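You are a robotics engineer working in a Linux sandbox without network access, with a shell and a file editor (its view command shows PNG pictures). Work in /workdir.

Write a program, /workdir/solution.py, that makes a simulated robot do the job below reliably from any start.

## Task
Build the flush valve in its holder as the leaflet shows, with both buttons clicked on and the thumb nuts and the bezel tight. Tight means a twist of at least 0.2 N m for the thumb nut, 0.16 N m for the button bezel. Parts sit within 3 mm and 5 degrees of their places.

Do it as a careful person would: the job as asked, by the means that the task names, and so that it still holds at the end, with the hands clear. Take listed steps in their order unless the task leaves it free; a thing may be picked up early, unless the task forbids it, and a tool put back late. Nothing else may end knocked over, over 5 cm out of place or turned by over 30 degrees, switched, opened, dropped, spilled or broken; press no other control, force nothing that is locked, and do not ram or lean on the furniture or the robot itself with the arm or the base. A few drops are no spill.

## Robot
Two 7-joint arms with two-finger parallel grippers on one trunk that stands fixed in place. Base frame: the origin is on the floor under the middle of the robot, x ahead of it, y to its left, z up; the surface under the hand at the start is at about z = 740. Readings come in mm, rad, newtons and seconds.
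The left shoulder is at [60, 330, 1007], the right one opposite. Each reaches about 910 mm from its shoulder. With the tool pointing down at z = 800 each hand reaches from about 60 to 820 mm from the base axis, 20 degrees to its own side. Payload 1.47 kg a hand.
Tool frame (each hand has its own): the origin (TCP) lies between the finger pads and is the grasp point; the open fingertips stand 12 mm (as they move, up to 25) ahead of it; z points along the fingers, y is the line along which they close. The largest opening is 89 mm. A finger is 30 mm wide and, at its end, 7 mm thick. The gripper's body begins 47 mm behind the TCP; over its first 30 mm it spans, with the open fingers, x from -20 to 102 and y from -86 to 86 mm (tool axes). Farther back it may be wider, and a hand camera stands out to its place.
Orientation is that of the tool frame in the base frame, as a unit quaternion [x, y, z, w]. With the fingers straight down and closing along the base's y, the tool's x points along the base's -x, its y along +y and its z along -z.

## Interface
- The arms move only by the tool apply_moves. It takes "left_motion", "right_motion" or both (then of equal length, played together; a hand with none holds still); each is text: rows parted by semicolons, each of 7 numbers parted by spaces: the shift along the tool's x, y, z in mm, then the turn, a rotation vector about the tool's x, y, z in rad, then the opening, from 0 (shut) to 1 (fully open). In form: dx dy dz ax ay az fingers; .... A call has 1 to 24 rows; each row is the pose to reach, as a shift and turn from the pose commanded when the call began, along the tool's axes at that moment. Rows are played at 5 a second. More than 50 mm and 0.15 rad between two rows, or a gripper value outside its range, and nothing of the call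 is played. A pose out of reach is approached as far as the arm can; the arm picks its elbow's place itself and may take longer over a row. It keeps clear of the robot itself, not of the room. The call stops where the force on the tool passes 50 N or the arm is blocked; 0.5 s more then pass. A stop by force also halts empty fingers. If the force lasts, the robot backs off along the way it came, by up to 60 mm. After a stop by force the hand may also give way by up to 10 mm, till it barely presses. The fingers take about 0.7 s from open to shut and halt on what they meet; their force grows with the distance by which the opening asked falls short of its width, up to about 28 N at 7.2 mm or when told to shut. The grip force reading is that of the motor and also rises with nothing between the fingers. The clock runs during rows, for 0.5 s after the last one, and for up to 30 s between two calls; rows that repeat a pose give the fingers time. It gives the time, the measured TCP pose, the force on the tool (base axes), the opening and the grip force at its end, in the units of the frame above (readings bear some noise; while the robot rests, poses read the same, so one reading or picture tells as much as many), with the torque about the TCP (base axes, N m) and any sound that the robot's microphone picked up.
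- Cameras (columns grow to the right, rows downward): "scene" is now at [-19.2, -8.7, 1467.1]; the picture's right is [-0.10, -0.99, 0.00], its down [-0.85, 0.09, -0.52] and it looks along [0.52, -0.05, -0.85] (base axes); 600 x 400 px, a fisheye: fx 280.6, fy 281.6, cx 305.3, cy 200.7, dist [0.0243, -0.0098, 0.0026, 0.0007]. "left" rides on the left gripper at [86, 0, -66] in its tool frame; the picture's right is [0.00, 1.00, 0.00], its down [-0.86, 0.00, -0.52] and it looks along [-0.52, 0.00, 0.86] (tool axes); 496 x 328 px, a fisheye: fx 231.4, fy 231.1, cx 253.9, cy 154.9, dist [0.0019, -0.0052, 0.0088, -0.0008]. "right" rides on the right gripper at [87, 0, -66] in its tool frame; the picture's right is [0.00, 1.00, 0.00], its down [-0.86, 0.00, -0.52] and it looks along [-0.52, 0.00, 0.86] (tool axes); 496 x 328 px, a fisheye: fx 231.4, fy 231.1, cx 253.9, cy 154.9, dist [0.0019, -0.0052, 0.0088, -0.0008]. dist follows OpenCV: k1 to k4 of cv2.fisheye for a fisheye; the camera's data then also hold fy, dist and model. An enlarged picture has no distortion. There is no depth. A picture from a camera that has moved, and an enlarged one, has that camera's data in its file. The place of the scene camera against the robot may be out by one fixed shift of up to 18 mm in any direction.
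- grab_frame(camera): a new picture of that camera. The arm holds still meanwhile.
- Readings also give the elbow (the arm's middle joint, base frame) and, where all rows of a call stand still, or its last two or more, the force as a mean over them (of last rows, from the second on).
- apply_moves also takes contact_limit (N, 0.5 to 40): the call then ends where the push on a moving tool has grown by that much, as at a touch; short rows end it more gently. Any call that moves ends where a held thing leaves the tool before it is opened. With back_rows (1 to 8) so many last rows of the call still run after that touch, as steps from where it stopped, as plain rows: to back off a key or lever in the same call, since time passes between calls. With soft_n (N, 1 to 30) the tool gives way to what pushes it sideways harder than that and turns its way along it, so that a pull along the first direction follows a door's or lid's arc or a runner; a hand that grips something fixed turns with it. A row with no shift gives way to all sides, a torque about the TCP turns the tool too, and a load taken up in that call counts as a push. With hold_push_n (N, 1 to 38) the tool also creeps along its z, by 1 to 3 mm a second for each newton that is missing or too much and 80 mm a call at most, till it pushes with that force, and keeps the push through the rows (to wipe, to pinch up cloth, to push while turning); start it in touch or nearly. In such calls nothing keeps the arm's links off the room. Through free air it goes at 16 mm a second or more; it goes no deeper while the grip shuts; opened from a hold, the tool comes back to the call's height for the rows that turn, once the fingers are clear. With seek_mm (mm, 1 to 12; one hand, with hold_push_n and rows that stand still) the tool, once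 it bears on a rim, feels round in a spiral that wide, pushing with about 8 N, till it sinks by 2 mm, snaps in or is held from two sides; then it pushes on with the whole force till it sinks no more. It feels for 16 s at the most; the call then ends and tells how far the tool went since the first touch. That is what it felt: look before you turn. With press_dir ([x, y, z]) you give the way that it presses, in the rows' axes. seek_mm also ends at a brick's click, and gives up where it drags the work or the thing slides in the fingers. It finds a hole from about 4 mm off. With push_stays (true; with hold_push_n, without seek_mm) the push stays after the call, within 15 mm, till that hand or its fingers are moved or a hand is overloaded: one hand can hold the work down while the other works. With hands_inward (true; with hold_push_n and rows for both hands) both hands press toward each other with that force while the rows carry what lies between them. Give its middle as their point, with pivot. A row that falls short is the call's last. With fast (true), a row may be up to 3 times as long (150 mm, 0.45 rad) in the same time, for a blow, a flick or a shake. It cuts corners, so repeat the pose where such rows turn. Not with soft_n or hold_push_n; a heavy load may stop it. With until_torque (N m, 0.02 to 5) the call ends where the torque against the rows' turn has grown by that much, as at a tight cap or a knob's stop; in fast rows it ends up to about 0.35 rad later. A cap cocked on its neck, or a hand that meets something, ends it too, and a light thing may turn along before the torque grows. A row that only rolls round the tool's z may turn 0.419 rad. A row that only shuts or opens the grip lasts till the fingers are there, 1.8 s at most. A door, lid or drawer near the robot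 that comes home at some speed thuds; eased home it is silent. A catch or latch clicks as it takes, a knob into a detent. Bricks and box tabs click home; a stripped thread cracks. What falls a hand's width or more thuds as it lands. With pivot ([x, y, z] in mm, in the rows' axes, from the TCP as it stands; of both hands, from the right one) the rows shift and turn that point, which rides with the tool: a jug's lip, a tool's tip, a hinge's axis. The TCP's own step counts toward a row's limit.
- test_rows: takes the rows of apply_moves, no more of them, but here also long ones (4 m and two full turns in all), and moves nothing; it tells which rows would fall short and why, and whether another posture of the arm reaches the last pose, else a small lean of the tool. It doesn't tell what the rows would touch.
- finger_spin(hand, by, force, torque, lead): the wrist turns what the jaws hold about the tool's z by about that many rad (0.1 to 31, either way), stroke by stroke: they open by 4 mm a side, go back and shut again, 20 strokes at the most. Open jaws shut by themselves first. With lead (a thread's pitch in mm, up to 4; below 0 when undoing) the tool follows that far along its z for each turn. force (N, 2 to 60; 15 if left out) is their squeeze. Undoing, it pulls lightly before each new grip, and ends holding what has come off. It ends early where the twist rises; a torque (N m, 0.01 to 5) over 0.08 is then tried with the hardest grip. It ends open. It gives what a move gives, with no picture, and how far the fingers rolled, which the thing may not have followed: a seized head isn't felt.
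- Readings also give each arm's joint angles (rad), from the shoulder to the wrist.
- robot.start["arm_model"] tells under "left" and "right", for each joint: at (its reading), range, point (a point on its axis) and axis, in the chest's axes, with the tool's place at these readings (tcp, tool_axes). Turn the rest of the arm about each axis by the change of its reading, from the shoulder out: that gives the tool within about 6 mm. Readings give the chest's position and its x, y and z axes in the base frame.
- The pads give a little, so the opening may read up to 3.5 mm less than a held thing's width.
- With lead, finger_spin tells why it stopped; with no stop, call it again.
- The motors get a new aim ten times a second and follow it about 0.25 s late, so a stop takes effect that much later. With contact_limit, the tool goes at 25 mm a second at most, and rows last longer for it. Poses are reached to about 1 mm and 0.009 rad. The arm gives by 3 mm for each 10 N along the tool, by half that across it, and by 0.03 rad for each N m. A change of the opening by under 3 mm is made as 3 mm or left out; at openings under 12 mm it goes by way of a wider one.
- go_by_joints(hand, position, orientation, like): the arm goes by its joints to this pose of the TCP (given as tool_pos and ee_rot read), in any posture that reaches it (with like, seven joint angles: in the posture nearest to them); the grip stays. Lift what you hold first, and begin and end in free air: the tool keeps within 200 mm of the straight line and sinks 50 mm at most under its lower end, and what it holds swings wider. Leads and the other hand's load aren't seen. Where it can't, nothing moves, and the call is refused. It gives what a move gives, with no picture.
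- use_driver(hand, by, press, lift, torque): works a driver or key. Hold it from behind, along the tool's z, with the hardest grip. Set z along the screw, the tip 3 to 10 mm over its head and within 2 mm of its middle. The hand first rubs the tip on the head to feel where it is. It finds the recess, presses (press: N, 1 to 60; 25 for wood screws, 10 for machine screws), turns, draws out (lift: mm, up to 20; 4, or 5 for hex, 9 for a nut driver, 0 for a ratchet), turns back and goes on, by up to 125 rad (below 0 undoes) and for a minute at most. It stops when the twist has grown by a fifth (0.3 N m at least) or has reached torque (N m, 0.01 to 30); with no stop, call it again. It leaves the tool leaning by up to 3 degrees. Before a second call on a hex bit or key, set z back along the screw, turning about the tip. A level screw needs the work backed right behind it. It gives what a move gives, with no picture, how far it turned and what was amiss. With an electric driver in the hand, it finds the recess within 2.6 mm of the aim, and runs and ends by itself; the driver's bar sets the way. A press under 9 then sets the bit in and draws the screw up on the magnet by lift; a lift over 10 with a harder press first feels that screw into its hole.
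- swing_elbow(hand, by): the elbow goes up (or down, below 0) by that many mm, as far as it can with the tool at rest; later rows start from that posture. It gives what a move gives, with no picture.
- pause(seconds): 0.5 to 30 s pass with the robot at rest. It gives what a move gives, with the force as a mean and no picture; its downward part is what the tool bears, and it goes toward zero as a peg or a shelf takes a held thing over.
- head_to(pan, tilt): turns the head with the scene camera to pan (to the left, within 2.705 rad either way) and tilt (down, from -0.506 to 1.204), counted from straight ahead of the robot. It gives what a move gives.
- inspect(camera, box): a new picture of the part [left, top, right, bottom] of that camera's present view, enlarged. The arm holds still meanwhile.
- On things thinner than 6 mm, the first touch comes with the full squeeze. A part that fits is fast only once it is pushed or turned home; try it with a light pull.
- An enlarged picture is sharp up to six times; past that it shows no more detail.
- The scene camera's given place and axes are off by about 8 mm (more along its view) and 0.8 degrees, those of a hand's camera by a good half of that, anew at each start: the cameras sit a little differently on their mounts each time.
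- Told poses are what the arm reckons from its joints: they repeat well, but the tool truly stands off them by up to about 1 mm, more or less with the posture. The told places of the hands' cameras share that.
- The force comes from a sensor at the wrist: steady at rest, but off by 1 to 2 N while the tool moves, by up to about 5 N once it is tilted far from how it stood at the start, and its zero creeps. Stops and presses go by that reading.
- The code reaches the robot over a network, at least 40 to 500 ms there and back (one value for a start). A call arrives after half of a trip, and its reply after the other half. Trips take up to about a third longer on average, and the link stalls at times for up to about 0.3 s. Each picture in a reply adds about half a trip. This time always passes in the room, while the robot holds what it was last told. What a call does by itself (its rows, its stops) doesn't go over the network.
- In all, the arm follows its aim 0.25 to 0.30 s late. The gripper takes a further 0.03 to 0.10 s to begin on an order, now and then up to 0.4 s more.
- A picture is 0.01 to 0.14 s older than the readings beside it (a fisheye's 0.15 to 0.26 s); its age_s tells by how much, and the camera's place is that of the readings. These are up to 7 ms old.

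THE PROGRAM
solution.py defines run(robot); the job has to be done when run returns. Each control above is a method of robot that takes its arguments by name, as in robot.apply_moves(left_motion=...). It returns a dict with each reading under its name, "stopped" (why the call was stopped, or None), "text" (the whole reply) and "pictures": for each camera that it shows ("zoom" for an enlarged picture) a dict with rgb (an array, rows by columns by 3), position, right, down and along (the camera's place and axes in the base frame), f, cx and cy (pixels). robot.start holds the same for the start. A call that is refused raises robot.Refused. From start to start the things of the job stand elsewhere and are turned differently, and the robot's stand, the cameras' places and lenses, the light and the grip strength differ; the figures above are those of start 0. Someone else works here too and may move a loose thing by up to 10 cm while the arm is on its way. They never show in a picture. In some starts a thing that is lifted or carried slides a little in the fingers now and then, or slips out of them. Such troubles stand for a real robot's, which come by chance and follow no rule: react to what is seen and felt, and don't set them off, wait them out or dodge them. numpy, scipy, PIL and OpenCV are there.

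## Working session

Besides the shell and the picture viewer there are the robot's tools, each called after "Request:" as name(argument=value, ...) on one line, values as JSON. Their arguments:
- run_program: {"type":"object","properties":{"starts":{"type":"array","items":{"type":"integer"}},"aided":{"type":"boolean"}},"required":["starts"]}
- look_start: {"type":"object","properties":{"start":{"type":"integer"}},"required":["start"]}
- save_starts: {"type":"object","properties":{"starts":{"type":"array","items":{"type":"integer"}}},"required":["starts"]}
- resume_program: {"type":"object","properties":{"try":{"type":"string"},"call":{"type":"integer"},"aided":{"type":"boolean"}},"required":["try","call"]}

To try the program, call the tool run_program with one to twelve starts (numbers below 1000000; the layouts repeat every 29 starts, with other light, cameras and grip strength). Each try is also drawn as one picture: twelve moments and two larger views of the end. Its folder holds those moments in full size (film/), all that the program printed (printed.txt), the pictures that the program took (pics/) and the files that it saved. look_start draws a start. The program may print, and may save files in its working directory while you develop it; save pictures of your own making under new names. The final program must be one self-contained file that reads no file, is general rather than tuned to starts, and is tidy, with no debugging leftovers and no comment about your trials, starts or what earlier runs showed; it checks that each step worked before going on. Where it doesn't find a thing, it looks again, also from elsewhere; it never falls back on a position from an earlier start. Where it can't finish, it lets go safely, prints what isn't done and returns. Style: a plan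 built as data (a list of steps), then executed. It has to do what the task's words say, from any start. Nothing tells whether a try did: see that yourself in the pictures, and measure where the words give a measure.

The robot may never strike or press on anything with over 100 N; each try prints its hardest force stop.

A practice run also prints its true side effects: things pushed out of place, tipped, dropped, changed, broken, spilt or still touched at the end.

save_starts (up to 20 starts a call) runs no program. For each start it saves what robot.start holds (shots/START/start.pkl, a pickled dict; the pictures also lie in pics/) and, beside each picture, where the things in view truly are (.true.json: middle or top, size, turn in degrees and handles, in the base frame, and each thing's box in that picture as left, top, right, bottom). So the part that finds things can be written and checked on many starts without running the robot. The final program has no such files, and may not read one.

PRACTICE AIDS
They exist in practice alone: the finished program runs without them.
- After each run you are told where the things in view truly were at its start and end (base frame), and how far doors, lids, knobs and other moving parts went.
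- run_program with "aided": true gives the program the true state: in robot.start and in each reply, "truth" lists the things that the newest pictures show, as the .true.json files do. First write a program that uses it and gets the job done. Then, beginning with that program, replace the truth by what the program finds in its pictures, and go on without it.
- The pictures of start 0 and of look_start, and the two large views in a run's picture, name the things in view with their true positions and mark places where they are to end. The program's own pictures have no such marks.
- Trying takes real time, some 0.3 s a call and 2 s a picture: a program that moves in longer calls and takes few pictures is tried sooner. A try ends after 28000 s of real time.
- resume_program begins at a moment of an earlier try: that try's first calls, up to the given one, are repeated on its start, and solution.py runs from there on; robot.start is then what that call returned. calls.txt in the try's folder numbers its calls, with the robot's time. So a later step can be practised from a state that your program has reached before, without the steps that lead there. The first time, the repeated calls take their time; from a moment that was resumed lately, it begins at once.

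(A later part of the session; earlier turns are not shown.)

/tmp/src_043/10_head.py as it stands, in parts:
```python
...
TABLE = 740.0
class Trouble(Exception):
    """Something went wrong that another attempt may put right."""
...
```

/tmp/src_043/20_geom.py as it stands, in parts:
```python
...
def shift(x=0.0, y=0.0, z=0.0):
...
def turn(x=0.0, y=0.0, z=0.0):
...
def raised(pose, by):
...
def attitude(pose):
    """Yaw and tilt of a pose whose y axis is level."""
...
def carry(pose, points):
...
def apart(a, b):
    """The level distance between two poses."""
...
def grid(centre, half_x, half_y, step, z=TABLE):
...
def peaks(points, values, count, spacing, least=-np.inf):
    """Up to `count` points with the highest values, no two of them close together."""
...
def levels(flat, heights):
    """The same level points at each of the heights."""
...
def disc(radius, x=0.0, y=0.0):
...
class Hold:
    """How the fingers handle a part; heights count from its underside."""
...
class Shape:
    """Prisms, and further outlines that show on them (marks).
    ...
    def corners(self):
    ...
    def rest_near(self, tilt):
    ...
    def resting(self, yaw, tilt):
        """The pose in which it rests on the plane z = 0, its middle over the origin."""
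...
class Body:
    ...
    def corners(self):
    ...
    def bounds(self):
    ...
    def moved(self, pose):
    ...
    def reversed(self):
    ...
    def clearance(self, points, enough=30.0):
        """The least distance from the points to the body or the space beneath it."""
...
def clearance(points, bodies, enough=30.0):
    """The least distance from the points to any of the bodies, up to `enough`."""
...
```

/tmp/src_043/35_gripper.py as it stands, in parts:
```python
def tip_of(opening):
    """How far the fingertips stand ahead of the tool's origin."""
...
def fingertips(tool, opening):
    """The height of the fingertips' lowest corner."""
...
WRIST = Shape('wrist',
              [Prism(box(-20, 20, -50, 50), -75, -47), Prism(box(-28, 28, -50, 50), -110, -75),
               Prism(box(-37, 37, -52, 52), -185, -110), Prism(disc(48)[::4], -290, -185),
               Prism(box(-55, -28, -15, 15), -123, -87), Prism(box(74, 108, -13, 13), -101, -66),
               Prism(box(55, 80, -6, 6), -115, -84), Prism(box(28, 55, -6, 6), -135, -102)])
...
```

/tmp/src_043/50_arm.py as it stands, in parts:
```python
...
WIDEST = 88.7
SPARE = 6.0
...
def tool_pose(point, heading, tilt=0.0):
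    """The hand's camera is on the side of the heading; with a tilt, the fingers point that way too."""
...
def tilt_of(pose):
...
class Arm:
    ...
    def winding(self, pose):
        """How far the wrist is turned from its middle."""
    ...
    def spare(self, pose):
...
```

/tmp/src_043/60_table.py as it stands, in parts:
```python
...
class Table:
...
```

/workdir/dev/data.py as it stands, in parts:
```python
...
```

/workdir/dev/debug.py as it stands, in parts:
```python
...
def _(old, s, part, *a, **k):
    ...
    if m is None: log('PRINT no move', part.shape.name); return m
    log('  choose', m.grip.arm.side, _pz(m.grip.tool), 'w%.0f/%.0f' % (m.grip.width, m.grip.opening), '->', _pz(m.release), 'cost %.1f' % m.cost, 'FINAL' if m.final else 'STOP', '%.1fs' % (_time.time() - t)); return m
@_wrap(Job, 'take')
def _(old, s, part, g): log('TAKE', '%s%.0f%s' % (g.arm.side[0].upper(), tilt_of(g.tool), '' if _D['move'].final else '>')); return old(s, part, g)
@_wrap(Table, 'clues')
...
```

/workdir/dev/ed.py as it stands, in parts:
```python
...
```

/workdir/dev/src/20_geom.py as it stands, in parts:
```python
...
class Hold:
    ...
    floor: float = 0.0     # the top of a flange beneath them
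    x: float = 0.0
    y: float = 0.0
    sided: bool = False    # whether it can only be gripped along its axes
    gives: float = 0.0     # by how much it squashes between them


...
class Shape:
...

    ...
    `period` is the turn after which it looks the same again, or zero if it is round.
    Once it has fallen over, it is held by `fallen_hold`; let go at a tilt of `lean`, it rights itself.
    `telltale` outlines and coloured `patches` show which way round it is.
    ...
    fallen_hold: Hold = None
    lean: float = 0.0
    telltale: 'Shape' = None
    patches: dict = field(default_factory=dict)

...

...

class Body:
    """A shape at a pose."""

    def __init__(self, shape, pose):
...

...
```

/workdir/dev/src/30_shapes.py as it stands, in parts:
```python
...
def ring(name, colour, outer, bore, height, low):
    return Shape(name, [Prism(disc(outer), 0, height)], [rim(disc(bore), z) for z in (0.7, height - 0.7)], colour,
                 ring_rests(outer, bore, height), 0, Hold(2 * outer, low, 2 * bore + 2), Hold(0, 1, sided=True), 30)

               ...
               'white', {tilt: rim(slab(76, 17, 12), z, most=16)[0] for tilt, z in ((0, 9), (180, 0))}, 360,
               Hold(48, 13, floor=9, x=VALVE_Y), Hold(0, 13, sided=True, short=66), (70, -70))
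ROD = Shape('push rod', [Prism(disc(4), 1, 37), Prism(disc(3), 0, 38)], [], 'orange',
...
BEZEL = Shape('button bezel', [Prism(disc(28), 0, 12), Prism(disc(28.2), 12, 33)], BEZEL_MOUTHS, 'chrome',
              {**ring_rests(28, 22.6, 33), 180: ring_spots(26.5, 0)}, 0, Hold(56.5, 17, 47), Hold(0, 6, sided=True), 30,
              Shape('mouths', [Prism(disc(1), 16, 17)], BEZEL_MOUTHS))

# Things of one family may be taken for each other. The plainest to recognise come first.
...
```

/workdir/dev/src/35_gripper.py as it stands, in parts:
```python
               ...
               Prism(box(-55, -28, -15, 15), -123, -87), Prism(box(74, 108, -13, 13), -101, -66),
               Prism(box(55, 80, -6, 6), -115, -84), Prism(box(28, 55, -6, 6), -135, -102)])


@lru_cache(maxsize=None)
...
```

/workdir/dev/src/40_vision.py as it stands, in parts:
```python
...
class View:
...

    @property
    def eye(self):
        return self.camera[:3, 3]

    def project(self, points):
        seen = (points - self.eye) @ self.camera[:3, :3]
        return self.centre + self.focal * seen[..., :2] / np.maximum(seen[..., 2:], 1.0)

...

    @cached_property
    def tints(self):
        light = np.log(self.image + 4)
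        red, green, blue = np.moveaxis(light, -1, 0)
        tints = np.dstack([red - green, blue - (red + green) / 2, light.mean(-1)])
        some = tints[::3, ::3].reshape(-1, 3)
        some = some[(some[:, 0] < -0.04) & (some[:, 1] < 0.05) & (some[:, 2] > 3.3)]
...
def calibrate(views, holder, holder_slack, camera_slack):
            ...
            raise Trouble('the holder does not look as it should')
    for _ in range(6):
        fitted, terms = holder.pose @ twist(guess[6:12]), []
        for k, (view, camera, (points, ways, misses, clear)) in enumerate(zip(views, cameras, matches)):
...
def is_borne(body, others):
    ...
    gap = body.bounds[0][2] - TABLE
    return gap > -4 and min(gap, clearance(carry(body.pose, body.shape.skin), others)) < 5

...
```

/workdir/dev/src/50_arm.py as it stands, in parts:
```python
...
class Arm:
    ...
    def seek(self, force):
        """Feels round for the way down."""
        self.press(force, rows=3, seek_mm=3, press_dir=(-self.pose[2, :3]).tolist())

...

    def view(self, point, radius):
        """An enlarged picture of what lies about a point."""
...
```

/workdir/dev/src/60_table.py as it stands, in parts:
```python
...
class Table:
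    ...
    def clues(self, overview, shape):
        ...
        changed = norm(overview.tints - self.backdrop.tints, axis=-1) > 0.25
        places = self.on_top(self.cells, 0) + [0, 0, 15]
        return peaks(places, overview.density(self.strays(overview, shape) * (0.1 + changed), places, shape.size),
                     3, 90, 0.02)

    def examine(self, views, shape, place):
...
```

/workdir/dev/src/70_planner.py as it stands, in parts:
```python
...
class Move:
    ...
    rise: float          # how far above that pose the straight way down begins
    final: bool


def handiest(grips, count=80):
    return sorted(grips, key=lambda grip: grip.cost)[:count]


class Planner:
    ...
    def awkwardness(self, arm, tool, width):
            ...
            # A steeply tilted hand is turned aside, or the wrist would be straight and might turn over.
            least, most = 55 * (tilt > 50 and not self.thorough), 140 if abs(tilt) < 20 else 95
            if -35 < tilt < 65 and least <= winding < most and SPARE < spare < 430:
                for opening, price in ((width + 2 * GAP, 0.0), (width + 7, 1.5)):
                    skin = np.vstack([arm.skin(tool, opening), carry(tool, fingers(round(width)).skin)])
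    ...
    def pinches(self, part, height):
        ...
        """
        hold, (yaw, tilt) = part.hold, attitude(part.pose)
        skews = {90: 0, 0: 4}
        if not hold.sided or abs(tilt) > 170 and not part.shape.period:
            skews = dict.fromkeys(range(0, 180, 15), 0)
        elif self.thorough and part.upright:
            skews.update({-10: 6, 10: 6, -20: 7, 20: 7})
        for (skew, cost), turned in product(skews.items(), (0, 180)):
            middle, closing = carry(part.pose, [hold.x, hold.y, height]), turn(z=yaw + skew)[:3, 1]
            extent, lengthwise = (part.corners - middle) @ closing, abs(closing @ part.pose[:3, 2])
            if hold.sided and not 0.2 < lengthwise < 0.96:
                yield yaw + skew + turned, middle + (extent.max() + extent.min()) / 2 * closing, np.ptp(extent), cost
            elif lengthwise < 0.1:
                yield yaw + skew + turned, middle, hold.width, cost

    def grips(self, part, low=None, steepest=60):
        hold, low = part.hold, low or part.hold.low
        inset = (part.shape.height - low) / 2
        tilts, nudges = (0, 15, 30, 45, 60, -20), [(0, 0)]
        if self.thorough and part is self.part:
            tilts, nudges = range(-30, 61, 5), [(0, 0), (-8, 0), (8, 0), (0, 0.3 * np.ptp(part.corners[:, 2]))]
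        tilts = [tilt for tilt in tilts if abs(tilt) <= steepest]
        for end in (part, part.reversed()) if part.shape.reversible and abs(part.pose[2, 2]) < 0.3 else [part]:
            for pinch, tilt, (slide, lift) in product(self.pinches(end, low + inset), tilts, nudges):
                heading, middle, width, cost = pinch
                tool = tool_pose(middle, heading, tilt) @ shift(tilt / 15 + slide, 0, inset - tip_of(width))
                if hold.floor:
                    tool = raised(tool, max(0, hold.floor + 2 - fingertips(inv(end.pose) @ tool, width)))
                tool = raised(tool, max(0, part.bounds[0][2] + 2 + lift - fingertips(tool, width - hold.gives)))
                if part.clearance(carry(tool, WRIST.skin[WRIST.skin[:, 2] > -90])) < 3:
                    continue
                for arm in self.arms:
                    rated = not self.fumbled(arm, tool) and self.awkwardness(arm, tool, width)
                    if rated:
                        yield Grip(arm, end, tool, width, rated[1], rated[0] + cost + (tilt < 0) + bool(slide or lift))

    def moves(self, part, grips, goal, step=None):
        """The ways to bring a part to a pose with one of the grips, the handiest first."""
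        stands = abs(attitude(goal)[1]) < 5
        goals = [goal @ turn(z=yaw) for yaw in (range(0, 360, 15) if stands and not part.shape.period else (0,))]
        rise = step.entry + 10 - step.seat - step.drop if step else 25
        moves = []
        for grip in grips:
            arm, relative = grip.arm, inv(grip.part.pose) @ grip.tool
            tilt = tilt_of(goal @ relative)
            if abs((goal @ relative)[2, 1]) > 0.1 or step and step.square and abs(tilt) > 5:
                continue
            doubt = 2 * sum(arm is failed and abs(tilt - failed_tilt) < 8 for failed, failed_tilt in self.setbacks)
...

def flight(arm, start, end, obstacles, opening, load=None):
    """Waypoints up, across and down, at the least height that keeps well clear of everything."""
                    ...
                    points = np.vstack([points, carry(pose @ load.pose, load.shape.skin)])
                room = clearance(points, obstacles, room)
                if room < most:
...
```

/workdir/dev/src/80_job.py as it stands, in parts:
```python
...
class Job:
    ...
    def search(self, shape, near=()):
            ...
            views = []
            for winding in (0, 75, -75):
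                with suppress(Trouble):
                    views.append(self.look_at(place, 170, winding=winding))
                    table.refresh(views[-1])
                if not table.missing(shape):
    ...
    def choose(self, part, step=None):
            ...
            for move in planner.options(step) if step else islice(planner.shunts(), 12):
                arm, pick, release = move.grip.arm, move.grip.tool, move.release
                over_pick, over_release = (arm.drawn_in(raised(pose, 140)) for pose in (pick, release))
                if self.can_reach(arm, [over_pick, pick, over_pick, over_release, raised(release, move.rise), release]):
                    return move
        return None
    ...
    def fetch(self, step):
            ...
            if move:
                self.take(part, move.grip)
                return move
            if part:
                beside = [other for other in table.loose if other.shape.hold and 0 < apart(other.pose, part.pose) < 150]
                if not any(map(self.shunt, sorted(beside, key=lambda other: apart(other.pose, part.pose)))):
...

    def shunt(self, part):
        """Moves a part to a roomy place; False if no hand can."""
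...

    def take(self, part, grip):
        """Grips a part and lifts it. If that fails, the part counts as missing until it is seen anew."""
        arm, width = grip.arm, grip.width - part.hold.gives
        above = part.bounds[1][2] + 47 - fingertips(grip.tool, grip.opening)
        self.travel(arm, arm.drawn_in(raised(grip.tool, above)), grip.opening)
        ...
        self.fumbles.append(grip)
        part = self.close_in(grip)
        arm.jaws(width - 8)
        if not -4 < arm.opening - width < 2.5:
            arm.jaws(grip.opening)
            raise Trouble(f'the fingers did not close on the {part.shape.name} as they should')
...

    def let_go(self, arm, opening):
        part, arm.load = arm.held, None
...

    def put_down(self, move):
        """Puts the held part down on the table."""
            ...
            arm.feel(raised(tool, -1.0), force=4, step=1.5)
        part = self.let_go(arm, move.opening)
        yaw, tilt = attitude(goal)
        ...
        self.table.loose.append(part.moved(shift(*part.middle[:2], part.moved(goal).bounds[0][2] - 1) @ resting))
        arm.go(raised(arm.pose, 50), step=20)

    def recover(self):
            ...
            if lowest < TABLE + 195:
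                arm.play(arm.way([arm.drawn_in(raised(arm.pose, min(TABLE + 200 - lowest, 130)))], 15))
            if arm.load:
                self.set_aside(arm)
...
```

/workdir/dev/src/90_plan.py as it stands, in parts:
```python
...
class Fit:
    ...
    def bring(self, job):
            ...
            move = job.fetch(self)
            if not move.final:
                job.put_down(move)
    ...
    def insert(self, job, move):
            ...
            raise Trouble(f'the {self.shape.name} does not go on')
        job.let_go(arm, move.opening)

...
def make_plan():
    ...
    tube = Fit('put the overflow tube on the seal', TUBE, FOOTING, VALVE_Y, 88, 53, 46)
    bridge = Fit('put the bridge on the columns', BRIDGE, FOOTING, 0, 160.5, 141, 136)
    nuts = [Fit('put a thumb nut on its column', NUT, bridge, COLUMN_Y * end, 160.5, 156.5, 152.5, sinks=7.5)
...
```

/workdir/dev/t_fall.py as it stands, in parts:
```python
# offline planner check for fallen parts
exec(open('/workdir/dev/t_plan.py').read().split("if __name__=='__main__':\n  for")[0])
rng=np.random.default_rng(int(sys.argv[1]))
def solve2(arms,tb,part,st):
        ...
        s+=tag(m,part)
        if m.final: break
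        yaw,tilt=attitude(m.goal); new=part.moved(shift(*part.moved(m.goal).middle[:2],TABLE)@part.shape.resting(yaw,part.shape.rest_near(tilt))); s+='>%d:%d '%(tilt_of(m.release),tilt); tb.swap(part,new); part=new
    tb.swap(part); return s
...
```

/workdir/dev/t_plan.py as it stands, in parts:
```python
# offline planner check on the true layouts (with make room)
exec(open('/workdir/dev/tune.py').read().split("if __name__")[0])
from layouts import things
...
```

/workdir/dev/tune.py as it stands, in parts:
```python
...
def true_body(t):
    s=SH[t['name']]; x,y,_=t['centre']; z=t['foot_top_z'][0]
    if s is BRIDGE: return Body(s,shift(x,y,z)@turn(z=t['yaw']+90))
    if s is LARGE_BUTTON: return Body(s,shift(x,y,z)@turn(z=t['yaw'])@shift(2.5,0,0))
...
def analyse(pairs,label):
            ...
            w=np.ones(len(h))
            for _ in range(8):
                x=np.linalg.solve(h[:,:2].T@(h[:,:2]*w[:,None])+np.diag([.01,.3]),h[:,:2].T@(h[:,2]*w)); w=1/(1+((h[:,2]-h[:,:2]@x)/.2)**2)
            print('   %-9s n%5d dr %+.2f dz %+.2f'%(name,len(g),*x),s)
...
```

```bash
cd /workdir; cat > /tmp/e.py <<'E'
exec(open('/workdir/dev/ed.py').read())
sub(G,'''    x: float = 0.0
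    y: float = 0.0
''','''    x: float = 0.0         # where its grip lies along its own x axis
    short: float = 0.0     # how far short of that the hand stays
''')
sub(G,'let go at a tilt of `lean`, it rights itself','let go at one of the `leans`, it rights itself')
sub(G,'    lean: float = 0.0\n','    leans: tuple = (0,)\n')
sub(G,'''

class Body:''','''
    def tipped(self, lean):
        """The pose in which it leans on the edge of its underside."""
        edge = shift(np.sign(lean) * self.prisms[0].polygon[:, 0].max())
        return edge @ turn(y=lean) @ inv(edge)


class Body:''')
sub(G,'''    @property
    def middle(self):''','''    @cached_property
    def skin(self):
        return carry(self.pose, self.shape.skin)

    @property
    def middle(self):''')
sub(V,'clearance(carry(body.pose, body.shape.skin), others)','clearance(body.skin, others)')
sub(S,'''ring_rests(outer, bore, height), 0, Hold(2 * outer, low, 2 * bore + 2), Hold(0, 1, sided=True), 30)''',
 '''ring_rests(outer, bore, height), hold=Hold(2 * outer, low, 2 * bore + 2),
                 fallen_hold=Hold(0, 1, sided=True), leans=(30,))''')
sub(S,'lean=62','leans=(62,)'); sub(S,'lean=15','leans=(15,)')
sub(S,'Hold(0, 13, sided=True, short=66), (70, -70))','Hold(0, -22, short=66, sided=True), leans=(70, -70))')
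sub(S,'''180: ring_spots(26.5, 0)}, 0, Hold(56.5, 17, 47), Hold(0, 6, sided=True), 30,
              Shape('mouths',''','''180: ring_spots(26.5, 0)},
              hold=Hold(56.5, 17, 47), fallen_hold=Hold(0, 6, sided=True), leans=(30,),
              telltale=Shape('mouths',''')
sub('/workdir/dev/tune.py',"turn(z=t['yaw']+90))","turn(z=t['yaw']+(180 if hasattr(s,'leans') else 90)))")
sub(P,"160.5, 141, 136)","160.5, 141, 136, yaw=90)")
sub(P,"if not move.final:","if move.stop:")
sub(D,"'FINAL' if m.final else 'STOP'","'STOP' if m.stop else 'FINAL'")
sub(D,"def _(old, s, part, g): log('TAKE', '%s%.0f%s' % (g.arm.side[0].upper(), tilt_of(g.tool), '' if _D['move'].final else '>')); return old(s, part, g)",
 """def _(old, s, part, m): g = m.grip; log('TAKE', '%s%.0f%s' % (g.arm.side[0].upper(), tilt_of(g.tool), '>' if m.stop else '')); return old(s, part, m)
@_wrap(Job, 'drag')
def _(old, s, part): r = old(s, part); log('PRINT drag', r, _true(part)); return r""")
sub(PL,'''    final: bool


def handiest(grips, count=80):
    return sorted(grips, key=lambda grip: grip.cost)[:count]
''','''    stop: Body           # the part at rest on the table, unless the move fits it


def handiest(grips):
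    """The cheapest grips, and a few for each other arm and tilt."""
    chosen, kinds = [], Counter()
    for grip in sorted(grips, key=lambda grip: grip.cost):
        kind = grip.arm, round(tilt_of(grip.tool))
        kinds[kind] += 1
        if len(chosen) < 80 or kinds[kind] <= 12:
            chosen.append(grip)
    return chosen


def guises(part):
    """The poses that a part may equally be said to have, as far as they lead to other moves."""
    if part.shape.reversible and abs(part.pose[2, 2]) < 0.3:
        return [part, part.reversed()]
    if not part.shape.period and part.pose[2, 2] < -0.99:
        return [part.moved(part.pose @ turn(z=yaw)) for yaw in range(0, 360, 15)]
    return [part]


def bite(part, tool, width):
    """How far inside their edges both pads meet a part."""
    x, y, z = carry(inv(tool), part.skin).T
    depth = np.minimum(15 - np.abs(x), tip_of(width) - z)
    return min(depth[np.abs(side * y - width / 2) < 2].max(initial=0) for side in ENDS)
''')
sub(PL,'''            least, most = 55 * (tilt > 50 and not self.thorough), 140 if abs(tilt) < 20 else 95
            if -35 < tilt < 65 and least <= winding < most and SPARE < spare < 430:
''','''            least, most = 55 * (abs(tilt) > 47 and not self.thorough), 140 if abs(tilt) < 20 else 95
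            if (-57 < tilt < 65 and least <= winding < most and SPARE < spare < 430
                    and carry(tool, WRIST.corners)[:, 2].min() > TABLE + 10):
''')
between(PL,"        if not hold.sided or abs(tilt) > 170","            skews = dict","        if not hold.sided:\n")
sub(PL,"hold, (yaw, tilt) = part.hold, attitude(part.pose)","hold, yaw = part.hold, attitude(part.pose)[0]")
between(PL,"        for (skew, cost), turned in product","def flight(",'''        for (skew, cost), turned in product(skews.items(), (0, 180)):
            heading = yaw + skew + turned
            ahead, closing = turn(z=heading)[:3, :2].T
            middle = carry(part.pose, [hold.x, 0, height]) - hold.short * ahead
            extent, lengthwise = (part.corners - middle) @ closing, abs(closing @ part.pose[:3, 2])
            if not hold.sided and lengthwise < 0.1:
                yield heading, middle, hold.width, cost
            elif hold.sided and not 0.2 < lengthwise < 0.96 and np.ptp(extent) < WIDEST - 2 * GAP:
                yield heading, middle + (extent.max() + extent.min()) / 2 * closing, np.ptp(extent), cost

    def grips(self, part, low=None, steepest=60):
        hold, low = part.hold, low or part.hold.low
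        inset = (part.shape.height - low) / 2
        tilts, nudges = (0, 15, 30, 45, 60, -20), [(0, 0)]
        if self.thorough and part is self.part:
            tilts = range(-30, 61, 5)
            nudges = list(product((0, 0.7, 0.3 * np.ptp(part.corners[:, 2])), (0, -6, 6, -11, 11)))
        for guise, tilt in product(guises(part), [tilt for tilt in tilts if abs(tilt) <= steepest]):
            for heading, middle, width, cost in self.pinches(guise, low + inset):
                plain = tool_pose(middle, heading, tilt) @ shift(tilt / 15, 0, inset - tip_of(width))
                arms = [arm for arm in self.arms if arm.spare(plain) > -10]
                for lift, slide in nudges:
                    tool = plain @ shift(slide)
                    if hold.floor:
                        tool = raised(tool, max(0, hold.floor + 2 - fingertips(inv(guise.pose) @ tool, width)))
                    tool = raised(tool, max(0, part.bounds[0][2] + 2 + lift - fingertips(tool, width - hold.gives)))
                    if not arms or bite(part, tool, width) < 2.5 or part.clearance(carry(tool, PALM)) < 3:
                        continue
                    for arm in arms[:]:
                        rated = not self.fumbled(arm, tool) and self.awkwardness(arm, tool, width)
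                        if rated:
                            arms.remove(arm)
                            extra = cost + (tilt < 0) + abs(slide) / 6 + (lift > 1)
                            yield Grip(arm, guise, tool, width, rated[1], rated[0] + extra)

    def moves(self, grips, goal, step=None, stop=None):
        """The ways to bring the part to a pose with one of the grips, the handiest first."""
        spins = abs(attitude(goal)[1]) < 5 and not self.part.shape.period
        goals = [goal @ turn(z=yaw) for yaw in range(0, 360 if spins else 1, 15)]
        rise = step.entry + 10 - step.seat - step.drop if step else 25
        moves = []
        for grip in grips:
            arm, relative = grip.arm, inv(grip.part.pose) @ grip.tool
            tilt = tilt_of(goal @ relative)
            if abs((goal @ relative)[2, 1]) > 0.1 or step and step.square and abs(tilt) > 5:
                continue
            doubt = 2 * sum(arm is failed and abs(tilt - failed_tilt) < 8 for failed, failed_tilt in self.setbacks)
            for pose in goals:
                release = pose @ relative
                swing = abs(arm.winding(release) - arm.winding(grip.tool))
                rated = (arm.spare(raised(release, rise)) > SPARE and (swing < 70 or tilt_of(grip.tool) < 50)
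                         and self.awkwardness(arm, release, grip.width))
                if rated:
                    cost = grip.cost + rated[0] + doubt + swing / 200
                    moves.append(Move(grip, release, pose, rated[1], cost, rise, stop))
        return sorted(moves, key=lambda move: move.cost)

    @cached_property
    def spots(self):
        return self.table.free_spots(self.part)

    def stops(self, tilt, yaw, turned=False):
        """Poses in which the part could be put down."""
        shape = self.part.shape
        tilt = shape.rest_near(tilt)
        if shape is ROD and not tilt:
            yield from (Body(ROD, shift(*slot)) for slot in self.table.slots()
                        if all(norm(slot - rod.origin) > 10 for rod in self.table.of(ROD)))
            return
        for by in sorted(range(180, -180, -30), key=abs) if shape.period or tilt % 180 or turned else [0]:
            for spot in self.spots:
                stop = Body(shape, shift(*spot) @ shape.resting(yaw + by, tilt))
                if clearance(stop.skin, self.obstacles) > 20:
                    yield stop

    def routes(self, part, step, stops, dearest=np.inf):
        """The first moves of ways to fit the part that put it down so many times in between.

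        For a part that is upside down and can lie on its side, the way ends there.
        """
        tilt, shape = attitude(part.pose)[1], part.shape
        capsized = abs(tilt) > 170 and len(shape.rests) > 2
        if stops == 0 and part.upright:
            grips = handiest(self.grips(part, step.low, 0 if step.square else 45))
            yield from self.moves(grips, raised(self.table.frame @ step.place, step.drop), step)[::4]
        if stops == 0 and not capsized:
            return
        grips = handiest(self.grips(part))
        stood_up = stops == 1 and not capsized
        leans = shape.leans if stood_up and not part.upright else [0]
        rest = (0, step.yaw) if stood_up else (tilt if stops else 115, 0)
        for stop, lean in product(self.stops(*rest, turned=any(leans)), leans) if grips else ():
            moves = self.moves(grips, raised(stop.pose @ shape.tipped(lean), 1.0), stop=stop)
            if moves and (stops == 0 or any(onward.cost < dearest
                                            for onward in islice(self.routes(stop, step, stops - 1), 1))):
                yield from moves[:2]

    def options(self, step):
        """Moves towards fitting the part; a stop on the table is preferred to a very awkward direct move."""
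        direct = list(islice(self.routes(self.part, step, 0), 10))
        if direct and self.part.upright and direct[0].cost > 9:
            yield from islice(self.routes(self.part, step, 1, direct[0].cost - 3), 6)
        yield from direct
        for stops in (1, 2):
            yield from islice(self.routes(self.part, step, stops), 10)

    def shunts(self, grips=None):
        """Moves that only take the part to a roomy place."""
        grips = grips or handiest(self.grips(self.part))
        yaw, tilt = attitude(self.part.pose)
        for stop in self.stops(tilt, yaw) if grips else ():
            yield from self.moves(grips, raised(stop.pose, 1.0), stop=stop)[:2]

    def drags(self):
        """Arms, poses in which their fingertips bear on top of the part, and the shift that gives it more room."""
        def room(way):
            return (sum(clearance(part.skin + share * way, self.obstacles) for share in (0.3, 1))
                    + 0.2 * norm(part.middle + way - self.table.block.origin))

        part, options = self.part, []
        way = shift(*max(levels(disc(35)[::2], [0]), key=room))
        top = max(part.skin, key=lambda point: point[2] - 0.3 * norm((point - part.middle)[:2]))
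        for arm, heading, tilt in product(self.arms, attitude(part.pose)[0] + np.arange(0, 360, 90), (0, 15, 30, 45)):
            tool = tool_pose((*part.middle[:2], top[2]), heading, tilt) @ shift(15 * bool(tilt), 0, -tip_of(GAP))
            rated = self.awkwardness(arm, way @ tool, 0) and self.awkwardness(arm, tool, 0)
            if rated:
                options.append((rated[0] + 4 * abs(tool[:3, 1] @ part.pose[:3, 2]), arm, tool))
        return [(arm, tool, way) for _, arm, tool in sorted(options, key=lambda option: option[0])]


''')
sub(PL,"((width + 2 * GAP, 0.0), (width + 7, 1.5))","((width + 2 * GAP, 0.0), (width + GAP, 1.5))")
sub(PL,"room = clearance(points, obstacles, room)","room = min(clearance(points, obstacles, room), points[:, 2].min() - TABLE)")
# job
sub(J,'''                arm, pick, release = move.grip.arm, move.grip.tool, move.release
                over_pick, over_release = (arm.drawn_in(raised(pose, 140)) for pose in (pick, release))
                if self.can_reach(arm, [over_pick, pick, over_pick, over_release, raised(release, move.rise), release]):
''','''                if self.can_reach(move.grip.arm, move.course):
''')
sub(PL,'''unless the move fits it
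''','''unless the move fits it

    @property
    def course(self):
        pick, release = self.grip.tool, self.release
        over_pick, over_release = (self.grip.arm.drawn_in(raised(pose, 140)) for pose in (pick, release))
        return [over_pick, pick, over_pick, over_release, raised(release, self.rise), release]
''')
sub(J,'self.take(part, move.grip)','self.take(part, move)',0)
sub(J,'''    def take(self, part, grip):''','''    def take(self, part, move):''')
sub(J,'''        arm, width = grip.arm, grip.width - part.hold.gives
''','''        grip = move.grip
        arm, width = grip.arm, grip.width - part.hold.gives
''')
sub(J,'''        part = self.close_in(grip)
''','''        part = self.close_in(grip)
        if arm.contorted and arm.fault(move.course[2:]):
            raise Trouble(f'the {arm.side} arm could not carry the {part.shape.name} from this posture')
''')
between(J,"            if part:\n                beside","    def shunt(",'''            if part and not any(map(self.shunt, self.blockers(part))) and not self.drag(part):
                raise Trouble(f'no hand has a way to take the {part.shape.name}')
        raise Trouble(f'the {step.shape.name} is not found where it seemed to be')

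    def blockers(self, part):
        """The loose parts beside one, the nearest first, if it could be gripped without them."""
        beside = [other for other in self.table.loose if other.shape.hold and 0 < apart(other.pose, part.pose) < 150]
        cleared = copy(self.table)
        cleared.loose = [other for other in cleared.loose if other not in beside]
        if not any(Planner(self.arms, cleared, part, True, fumbles=self.fumbles).grips(part)):
            return []
        return sorted(beside, key=lambda other: apart(other.pose, part.pose))

    def drag(self, part):
        """Draws a part that cannot be gripped into the open, with the fingertips on top of it; False if no hand can."""
        for arm, tool, way in Planner(self.arms, self.table, part, True).drags():
            if self.can_reach(arm, [raised(tool, 50), tool, way @ tool]):
                self.travel(arm, raised(tool, 50), GAP)
                self.table.swap(part, part.moved(way @ part.pose))
                if not arm.feel(raised(tool, -5), force=3):
                    arm.play(arm.way([way @ arm.aim], step=2), hold_push_n=4, press_dir=arm.downward)
                arm.go(raised(arm.pose, 50), step=10)
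                return True
        return False

''')
sub(J,"        for _ in range(6):\n            if table.missing","        for _ in range(8):\n            if table.missing")
sub(A,"press_dir=(-self.pose[2, :3]).tolist())","press_dir=self.downward)")
sub(A,'''    @property
    def held(self):''','''    @property
    def downward(self):
        """The way down, in the tool's axes."""
        return (-self.pose[2, :3]).tolist()

    @property
    def held(self):''')
between(J,"        part = self.let_go(arm, move.opening)","        arm.go(raised(arm.pose, 50), step=20)",'''        arm.let_go(move.opening)
        self.table.loose.append(move.stop)
''')
between(J,"    def let_go(","    def put_down","")
sub(J,"self.let_go(arm, ","arm.let_go(",0); sub(P,"job.let_go(arm, ","arm.let_go(",0)
sub(A,'''    def view(self, point''','''    def let_go(self, opening):
        self.load = None
        self.jaws(opening)

    def view(self, point''')
sub(J,'''                arm.play(arm.way([arm.drawn_in(raised(arm.pose, min(TABLE + 200 - lowest, 130)))], 15))
''','''                with suppress(Trouble):
                    arm.play(arm.way([arm.drawn_in(raised(arm.pose, min(TABLE + 200 - lowest, 130)))], 15))
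''')
sub(J,"(0, 75, -75)","(0, 120, -120)")
sub(T,'''        places = self.on_top(self.cells, 0) + [0, 0, 15]
        return peaks(places, overview.density(self.strays(overview, shape) * (0.1 + changed), places, shape.size),
                     3, 90, 0.02)
''','''        places = self.on_top(grid(self.CENTRE, self.HALF_X, 560, self.CELL, TABLE + 15), 0)
        amounts = overview.density(self.strays(overview, shape) * (0.1 + changed), places, shape.size)
        return peaks(places, amounts / (1 + (norm(places - self.block.origin, axis=1) / 400) ** 2), 3, 90, 0.015)
''')
for f in ('t_plan','t_fall'):
    f='/workdir/dev/'+f+'.py'; sub(f,'if m.final: break','if not m.stop: break')
sub('/workdir/dev/t_fall.py',"new=part.moved(shift(*part.moved(m.goal).middle[:2],TABLE)@part.shape.resting(yaw,part.shape.rest_near(tilt)))","new=m.stop")
E
python /tmp/e.py; (timeout 500 python dev/t_plan.py 0 1 2 3 4 5 6 7 8 9 > /tmp/plan_new_a.txt 2>&1 &  timeout 500 python dev/t_plan.py 10 11 12 13 14 15 16 17 18 19 > /tmp/plan_new_b.txt 2>&1; wait); diff <(cat /tmp/plan_old_[ab].txt | sed 's/ [0-9]*s$//') <(cat /tmp/plan_new_[ab].txt| sed 's/ [0-9]*s$//'); cat /tmp/plan_new_[ab].txt | awk '{print $NF}' | xargs
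```

```text
1,20c1,22
< 0 [595.  -5.] L0 L0 L0 R0 R15 L0 L0 R0 L0 R0 R0 R0 R0 R0(7) R0x>L60(11)>R0x R0
< 1 [595.  95.] L0 L15 L0 L0 L0 L0 L0 R0 L0 L0 R0 L0 L15(7) R0x>L0x R60(14)>R0x>L0x L0
< 2 [595.  -5.] L0 L15 L0 L15(6) L0 L0 R0 R0 R0 R0 R0 R0 R0 R0(6) L0x(5)>L60(11)>R0x R15
< 3 [545. 145.] L0 L0 L0 R0 L0 L0 L0 R15 L0 L0 R0 L0 L0 R0x>L0x L0x>L60(11)>L0x L15
< 4 [595.  45.] [room large flush button L0(11)] L0 L0 L0 L0 R0 L0 R15 R0 R0 L0(5) R0 R0 R0 L0x R0x>L60(11)>L0x R0
< 5 [595.  95.] L0 L0 L0 L0 L0 L0 L0 R0 L0 L0 R30 L0 L15(7) L0x R0x>L60(11)>L0x L15
< 6 [595.  -5.] L0 L0 L0 L0 L0 L0 L15 R0 L0 R0 R0 R0 R0 R0(6) R15x(10)>L60(11)>R0x R0
< 7 [645.  45.] L0 R15 L0 L15 L0 L0 L0 R0 L0 R15 R15 ? ? L0(6) R0x>L60(11)>L0x R15
< 8 [595. 145.] L0 L0 L0 L0(6) L0 L0 L0 L0 L0 L0 L0 L0 L0 L0x L15x>L60(11)>L0x R15
< 9 [695. 145.] [room float collar L15] L0 L0 L0 L15(5) L15 L0 L15 R30 L0 L0 L15 ? ? L0x R45(12)>R60(11)>R0x>L0x R30(5)
< 10 [595. -55.] L0 R0 L0 R15(6) L0 L0 R0 R0 R0 R0 R0 R0 R0 R0x R0x>L60(11)>R0x R0
< 11 [595.  45.] L0 L0 R0 L0 L0 R0 L0 R15 L0 L30(7) R0 R0 R0 R15x(6)>L0x R0x>L60(11)>L0x R15
< 12 [595.  -5.] L0 R30 L0 R0 L0 L0 R0 R0 L0 R0 R0 R0 R0 R30(9)>R0x R60(11)>R0x(5) R0
< 13 [595. -55.] L0 L0 L0 R15 R0 L0 R0 R15 L0 R0 R0 R0 R0 R-20(10)>R0x R0x>L60(11)>R0x R0
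< 14 [545.  45.] [room thumb nut L0] R0 L0 L0 L0 L0 L0 R0 R0 L0 R0 L0 R0 R0 L0x R60(13)>R0x R0
< 15 [545.  45.] L0 L0 L0 L0 R0 L0 R0 R0 R0 L0 R0 R0 ? R0x L0x>L60(11)>L0x R0
< 16 [595.  95.] L0 L0 L0 L0 L0 L0 R15 R0 L0 L0 R15 L0 L15(7) R0x>L0x L0x>L60(11)>L0x R30(6)
< 17 [595.  -5.] L0 L15 L0 L0 L0 R-20(8)>L0 R0 R0 L0 R0 R0 R0 R0 R0x L0x>L60(11)>R0x R0
< 18 [445. 145.] L0 L0 L0 R0 L0 L0 L0 R0 L0 R0 L15 L0 R0 R0x(5) R0x>R60(12)>L0x R0
< 19 [595. -55.] L0 R0 L0 L0 L0 L0 R0 R0 R0 L0 ? R0 R0 R0x R0x>L60(11)>R0x R0
---
> Traceback (most recent call last):
>   File "/workdir/dev/t_plan.py", line 30, in <module>
>     for part in plan[1].hemmed_in(j):
>                 ~~~~~~~~~~~~~~~~~^^^
>   File "/workdir/dev/src/90_plan.py", line 26, in hemmed_in
>     if part and not any(Planner(job.arms, future, part).grips(part)):
>                     ~~~^^^^^^^^^^^^^^^^^^^^^^^^^^^^^^^^^^^^^^^^^^^^^
>   File "/workdir/dev/src/70_planner.py", line 133, in grips
>     if not arms or bite(part, tool, width) < 2.5 or part.clearance(carry(tool, PALM)) < 3:
>                                                                                ^^^^
> NameError: name 'PALM' is not defined
> Traceback (most recent call last):
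>   File "/workdir/dev/t_plan.py", line 30, in <module>
>     for part in plan[1].hemmed_in(j):
>                 ~~~~~~~~~~~~~~~~~^^^
>   File "/workdir/dev/src/90_plan.py", line 26, in hemmed_in
>     if part and not any(Planner(job.arms, future, part).grips(part)):
>                     ~~~^^^^^^^^^^^^^^^^^^^^^^^^^^^^^^^^^^^^^^^^^^^^^
>   File "/workdir/dev/src/70_planner.py", line 133, in grips
>     if not arms or bite(part, tool, width) < 2.5 or part.clearance(carry(tool, PALM)) < 3:
>                                                                                ^^^^
> NameError: name 'PALM' is not defined
last): <module> plan[1].hemmed_in(j): ~~~~~~~~~~~~~~~~~^^^ hemmed_in part).grips(part)): ~~~^^^^^^^^^^^^^^^^^^^^^^^^^^^^^^^^^^^^^^^^^^^^^ grips 3: ^^^^ defined last): <module> plan[1].hemmed_in(j): ~~~~~~~~~~~~~~~~~^^^ hemmed_in part).grips(part)): ~~~^^^^^^^^^^^^^^^^^^^^^^^^^^^^^^^^^^^^^^^^^^^^^ grips 3: ^^^^ defined
```

```bash
cd /workdir; cat > /tmp/e.py <<'E'
exec(open('/workdir/dev/ed.py').read())
sub(GR,'''-135, -102)])
''','''-135, -102)])
PALM = WRIST.skin[WRIST.skin[:, 2] > -90]
''')
E
python /tmp/e.py; cat > dev/plan_diff.sh <<'E'
cd /workdir
timeout 550 python dev/t_plan.py 0 1 2 3 4 5 6 7 8 9 > /tmp/plan_new_a.txt 2>&1 &
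timeout 550 python dev/t_plan.py 10 11 12 13 14 15 16 17 18 19 > /tmp/plan_new_b.txt 2>&1; wait
if grep -q Traceback /tmp/plan_new_?.txt; then tail -n 5 /tmp/plan_new_a.txt; exit; fi
diff <(cat /tmp/plan_old_[ab].txt | sed 's/ [0-9]*s$//') <(cat /tmp/plan_new_[ab].txt| sed 's/ [0-9]*s$//') | grep '^[<>]'; cat /tmp/plan_new_[ab].txt | awk '{print $NF}' | xargs
E
bash dev/plan_diff.sh
```

```text
< 4 [595.  45.] [room large flush button L0(11)] L0 L0 L0 L0 R0 L0 R15 R0 R0 L0(5) R0 R0 R0 L0x R0x>L60(11)>L0x R0
> 4 [595.  45.] [room large flush button L0(10)] L0 L0 L0 L0 R0 L0 R15 R0 R0 L0(5) R0 R0 R0 L0x R0x>L60(11)>L0x R0
8s 6s 7s 8s 14s 7s 7s 6s 8s 6s 8s 8s 6s 8s 8s 8s 8s 10s 9s 8s
```

```bash
cd /workdir; timeout 400 python dev/t_fall.py 0 > /tmp/a.txt 2>&1 & timeout 400 python dev/t_fall.py 8 > /tmp/b.txt 2>&1; wait; cat /tmp/a.txt; echo; cat /tmp/b.txt
```

```text
valve seal 145 [-164  106] R-20x(12)>63:62 L0 0s
valve seal 180 [147 107] L5x(11)>39:145 R-20x(11)>63:62 L0 10s
overflow tub 97.4 [-127   58] L-20(11)>62:15 L0 1s
large float 90 [-141  113] L-20(10)>39:29 L0 1s
float collar 90 [-88 128] R45(12)>-15:29 L0 2s
small float 90 [-102  150] R-20(11)>39:29 L0 1s
column space 90 [-20 154] L45(6)>-44:0 R0 1s
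valve bridge 180 [145 159] L0x>0:180 L60x(13)>-50:-70 L0 2s
thumb nut 90 [123 163] L45(11)>-15:29 R0 1s
push rod 90 [-119  160] R60(15)>-30:0 R0 1s
large flush  90 [109  -6] L60(12)>-29:0 L0x(5) 0s
large flush  180 [102 144] L60(11)>-30:89 L60(11)>-29:0 L0x(5) 0s
large flush  -90 [-156   78] R-25(12)>64:0 R0x 8s
small flush  90 [-160   74] L0x>0:89 L60(11)>-30:0 R0x 3s
small flush  180 [87  4] R0(7)>0:180 L60(11)>-30:89 L60(11)>-30:0 R0x 3s
small flush  -90 [-147  116] NONE 6s
button bezel 90 [131 -93] R0(10)>59:29 R0 1s
button bezel 180 [105  20] L60(17)>-30:89 R-20(9)>39:29 R0 2s

valve seal 145 [ 98 125] L0x(9)>0:145 R-20x(14)>63:62 L0 1s
valve seal 180 [ -82 -147] L30x(10)>-4:145 R-20x(13)>63:62 L0 1s
overflow tub 97.4 [133  34] L-20(8)>-19:97 R-20(7)>62:15 L0 2s
large float 90 [ -7 158] L-20(10)>40:29 R15(5) 1s
float collar 90 [161  38] L-20(11)>39:29 R15 1s
small float 90 [ 44 152] L-20(10)>40:29 R15 1s
column space 90 [-136  113] R45(8)>-44:0 L0 1s
valve bridge 180 [106 163] L60x(12)>-50:70 L0 1s
thumb nut 90 [   4 -130] L-30(17)>30:29 L0 7s
push rod 90 [99 -2] L60(16)>-29:0 L0 1s
large flush  90 [  66 -137] L0x>0:89 L60(12)>-30:0 L0(6) 3s
large flush  180 [  92 -123] L0x>0:180 R60(12)>-30:89 R0x>0:89 L60(12)>-30:0 L0(6) 6s
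large flush  -90 [126  17] NONE 16s
small flush  90 [131  78] L0x>0:89 L60(11)>-30:0 L0x 3s
small flush  180 [160  70] L0x>0:180 L60(12)>-30:89 L0x>0:89 L60(11)>-30:0 L0x 5s
small flush  -90 [-114  140] NONE 5s
button bezel 90 [-150 -164] L-20(9)>39:29 L0 1s
button bezel 180 [  74 -149] R60(11)>-30:89 L-20(11)>39:29 L0 2s
```

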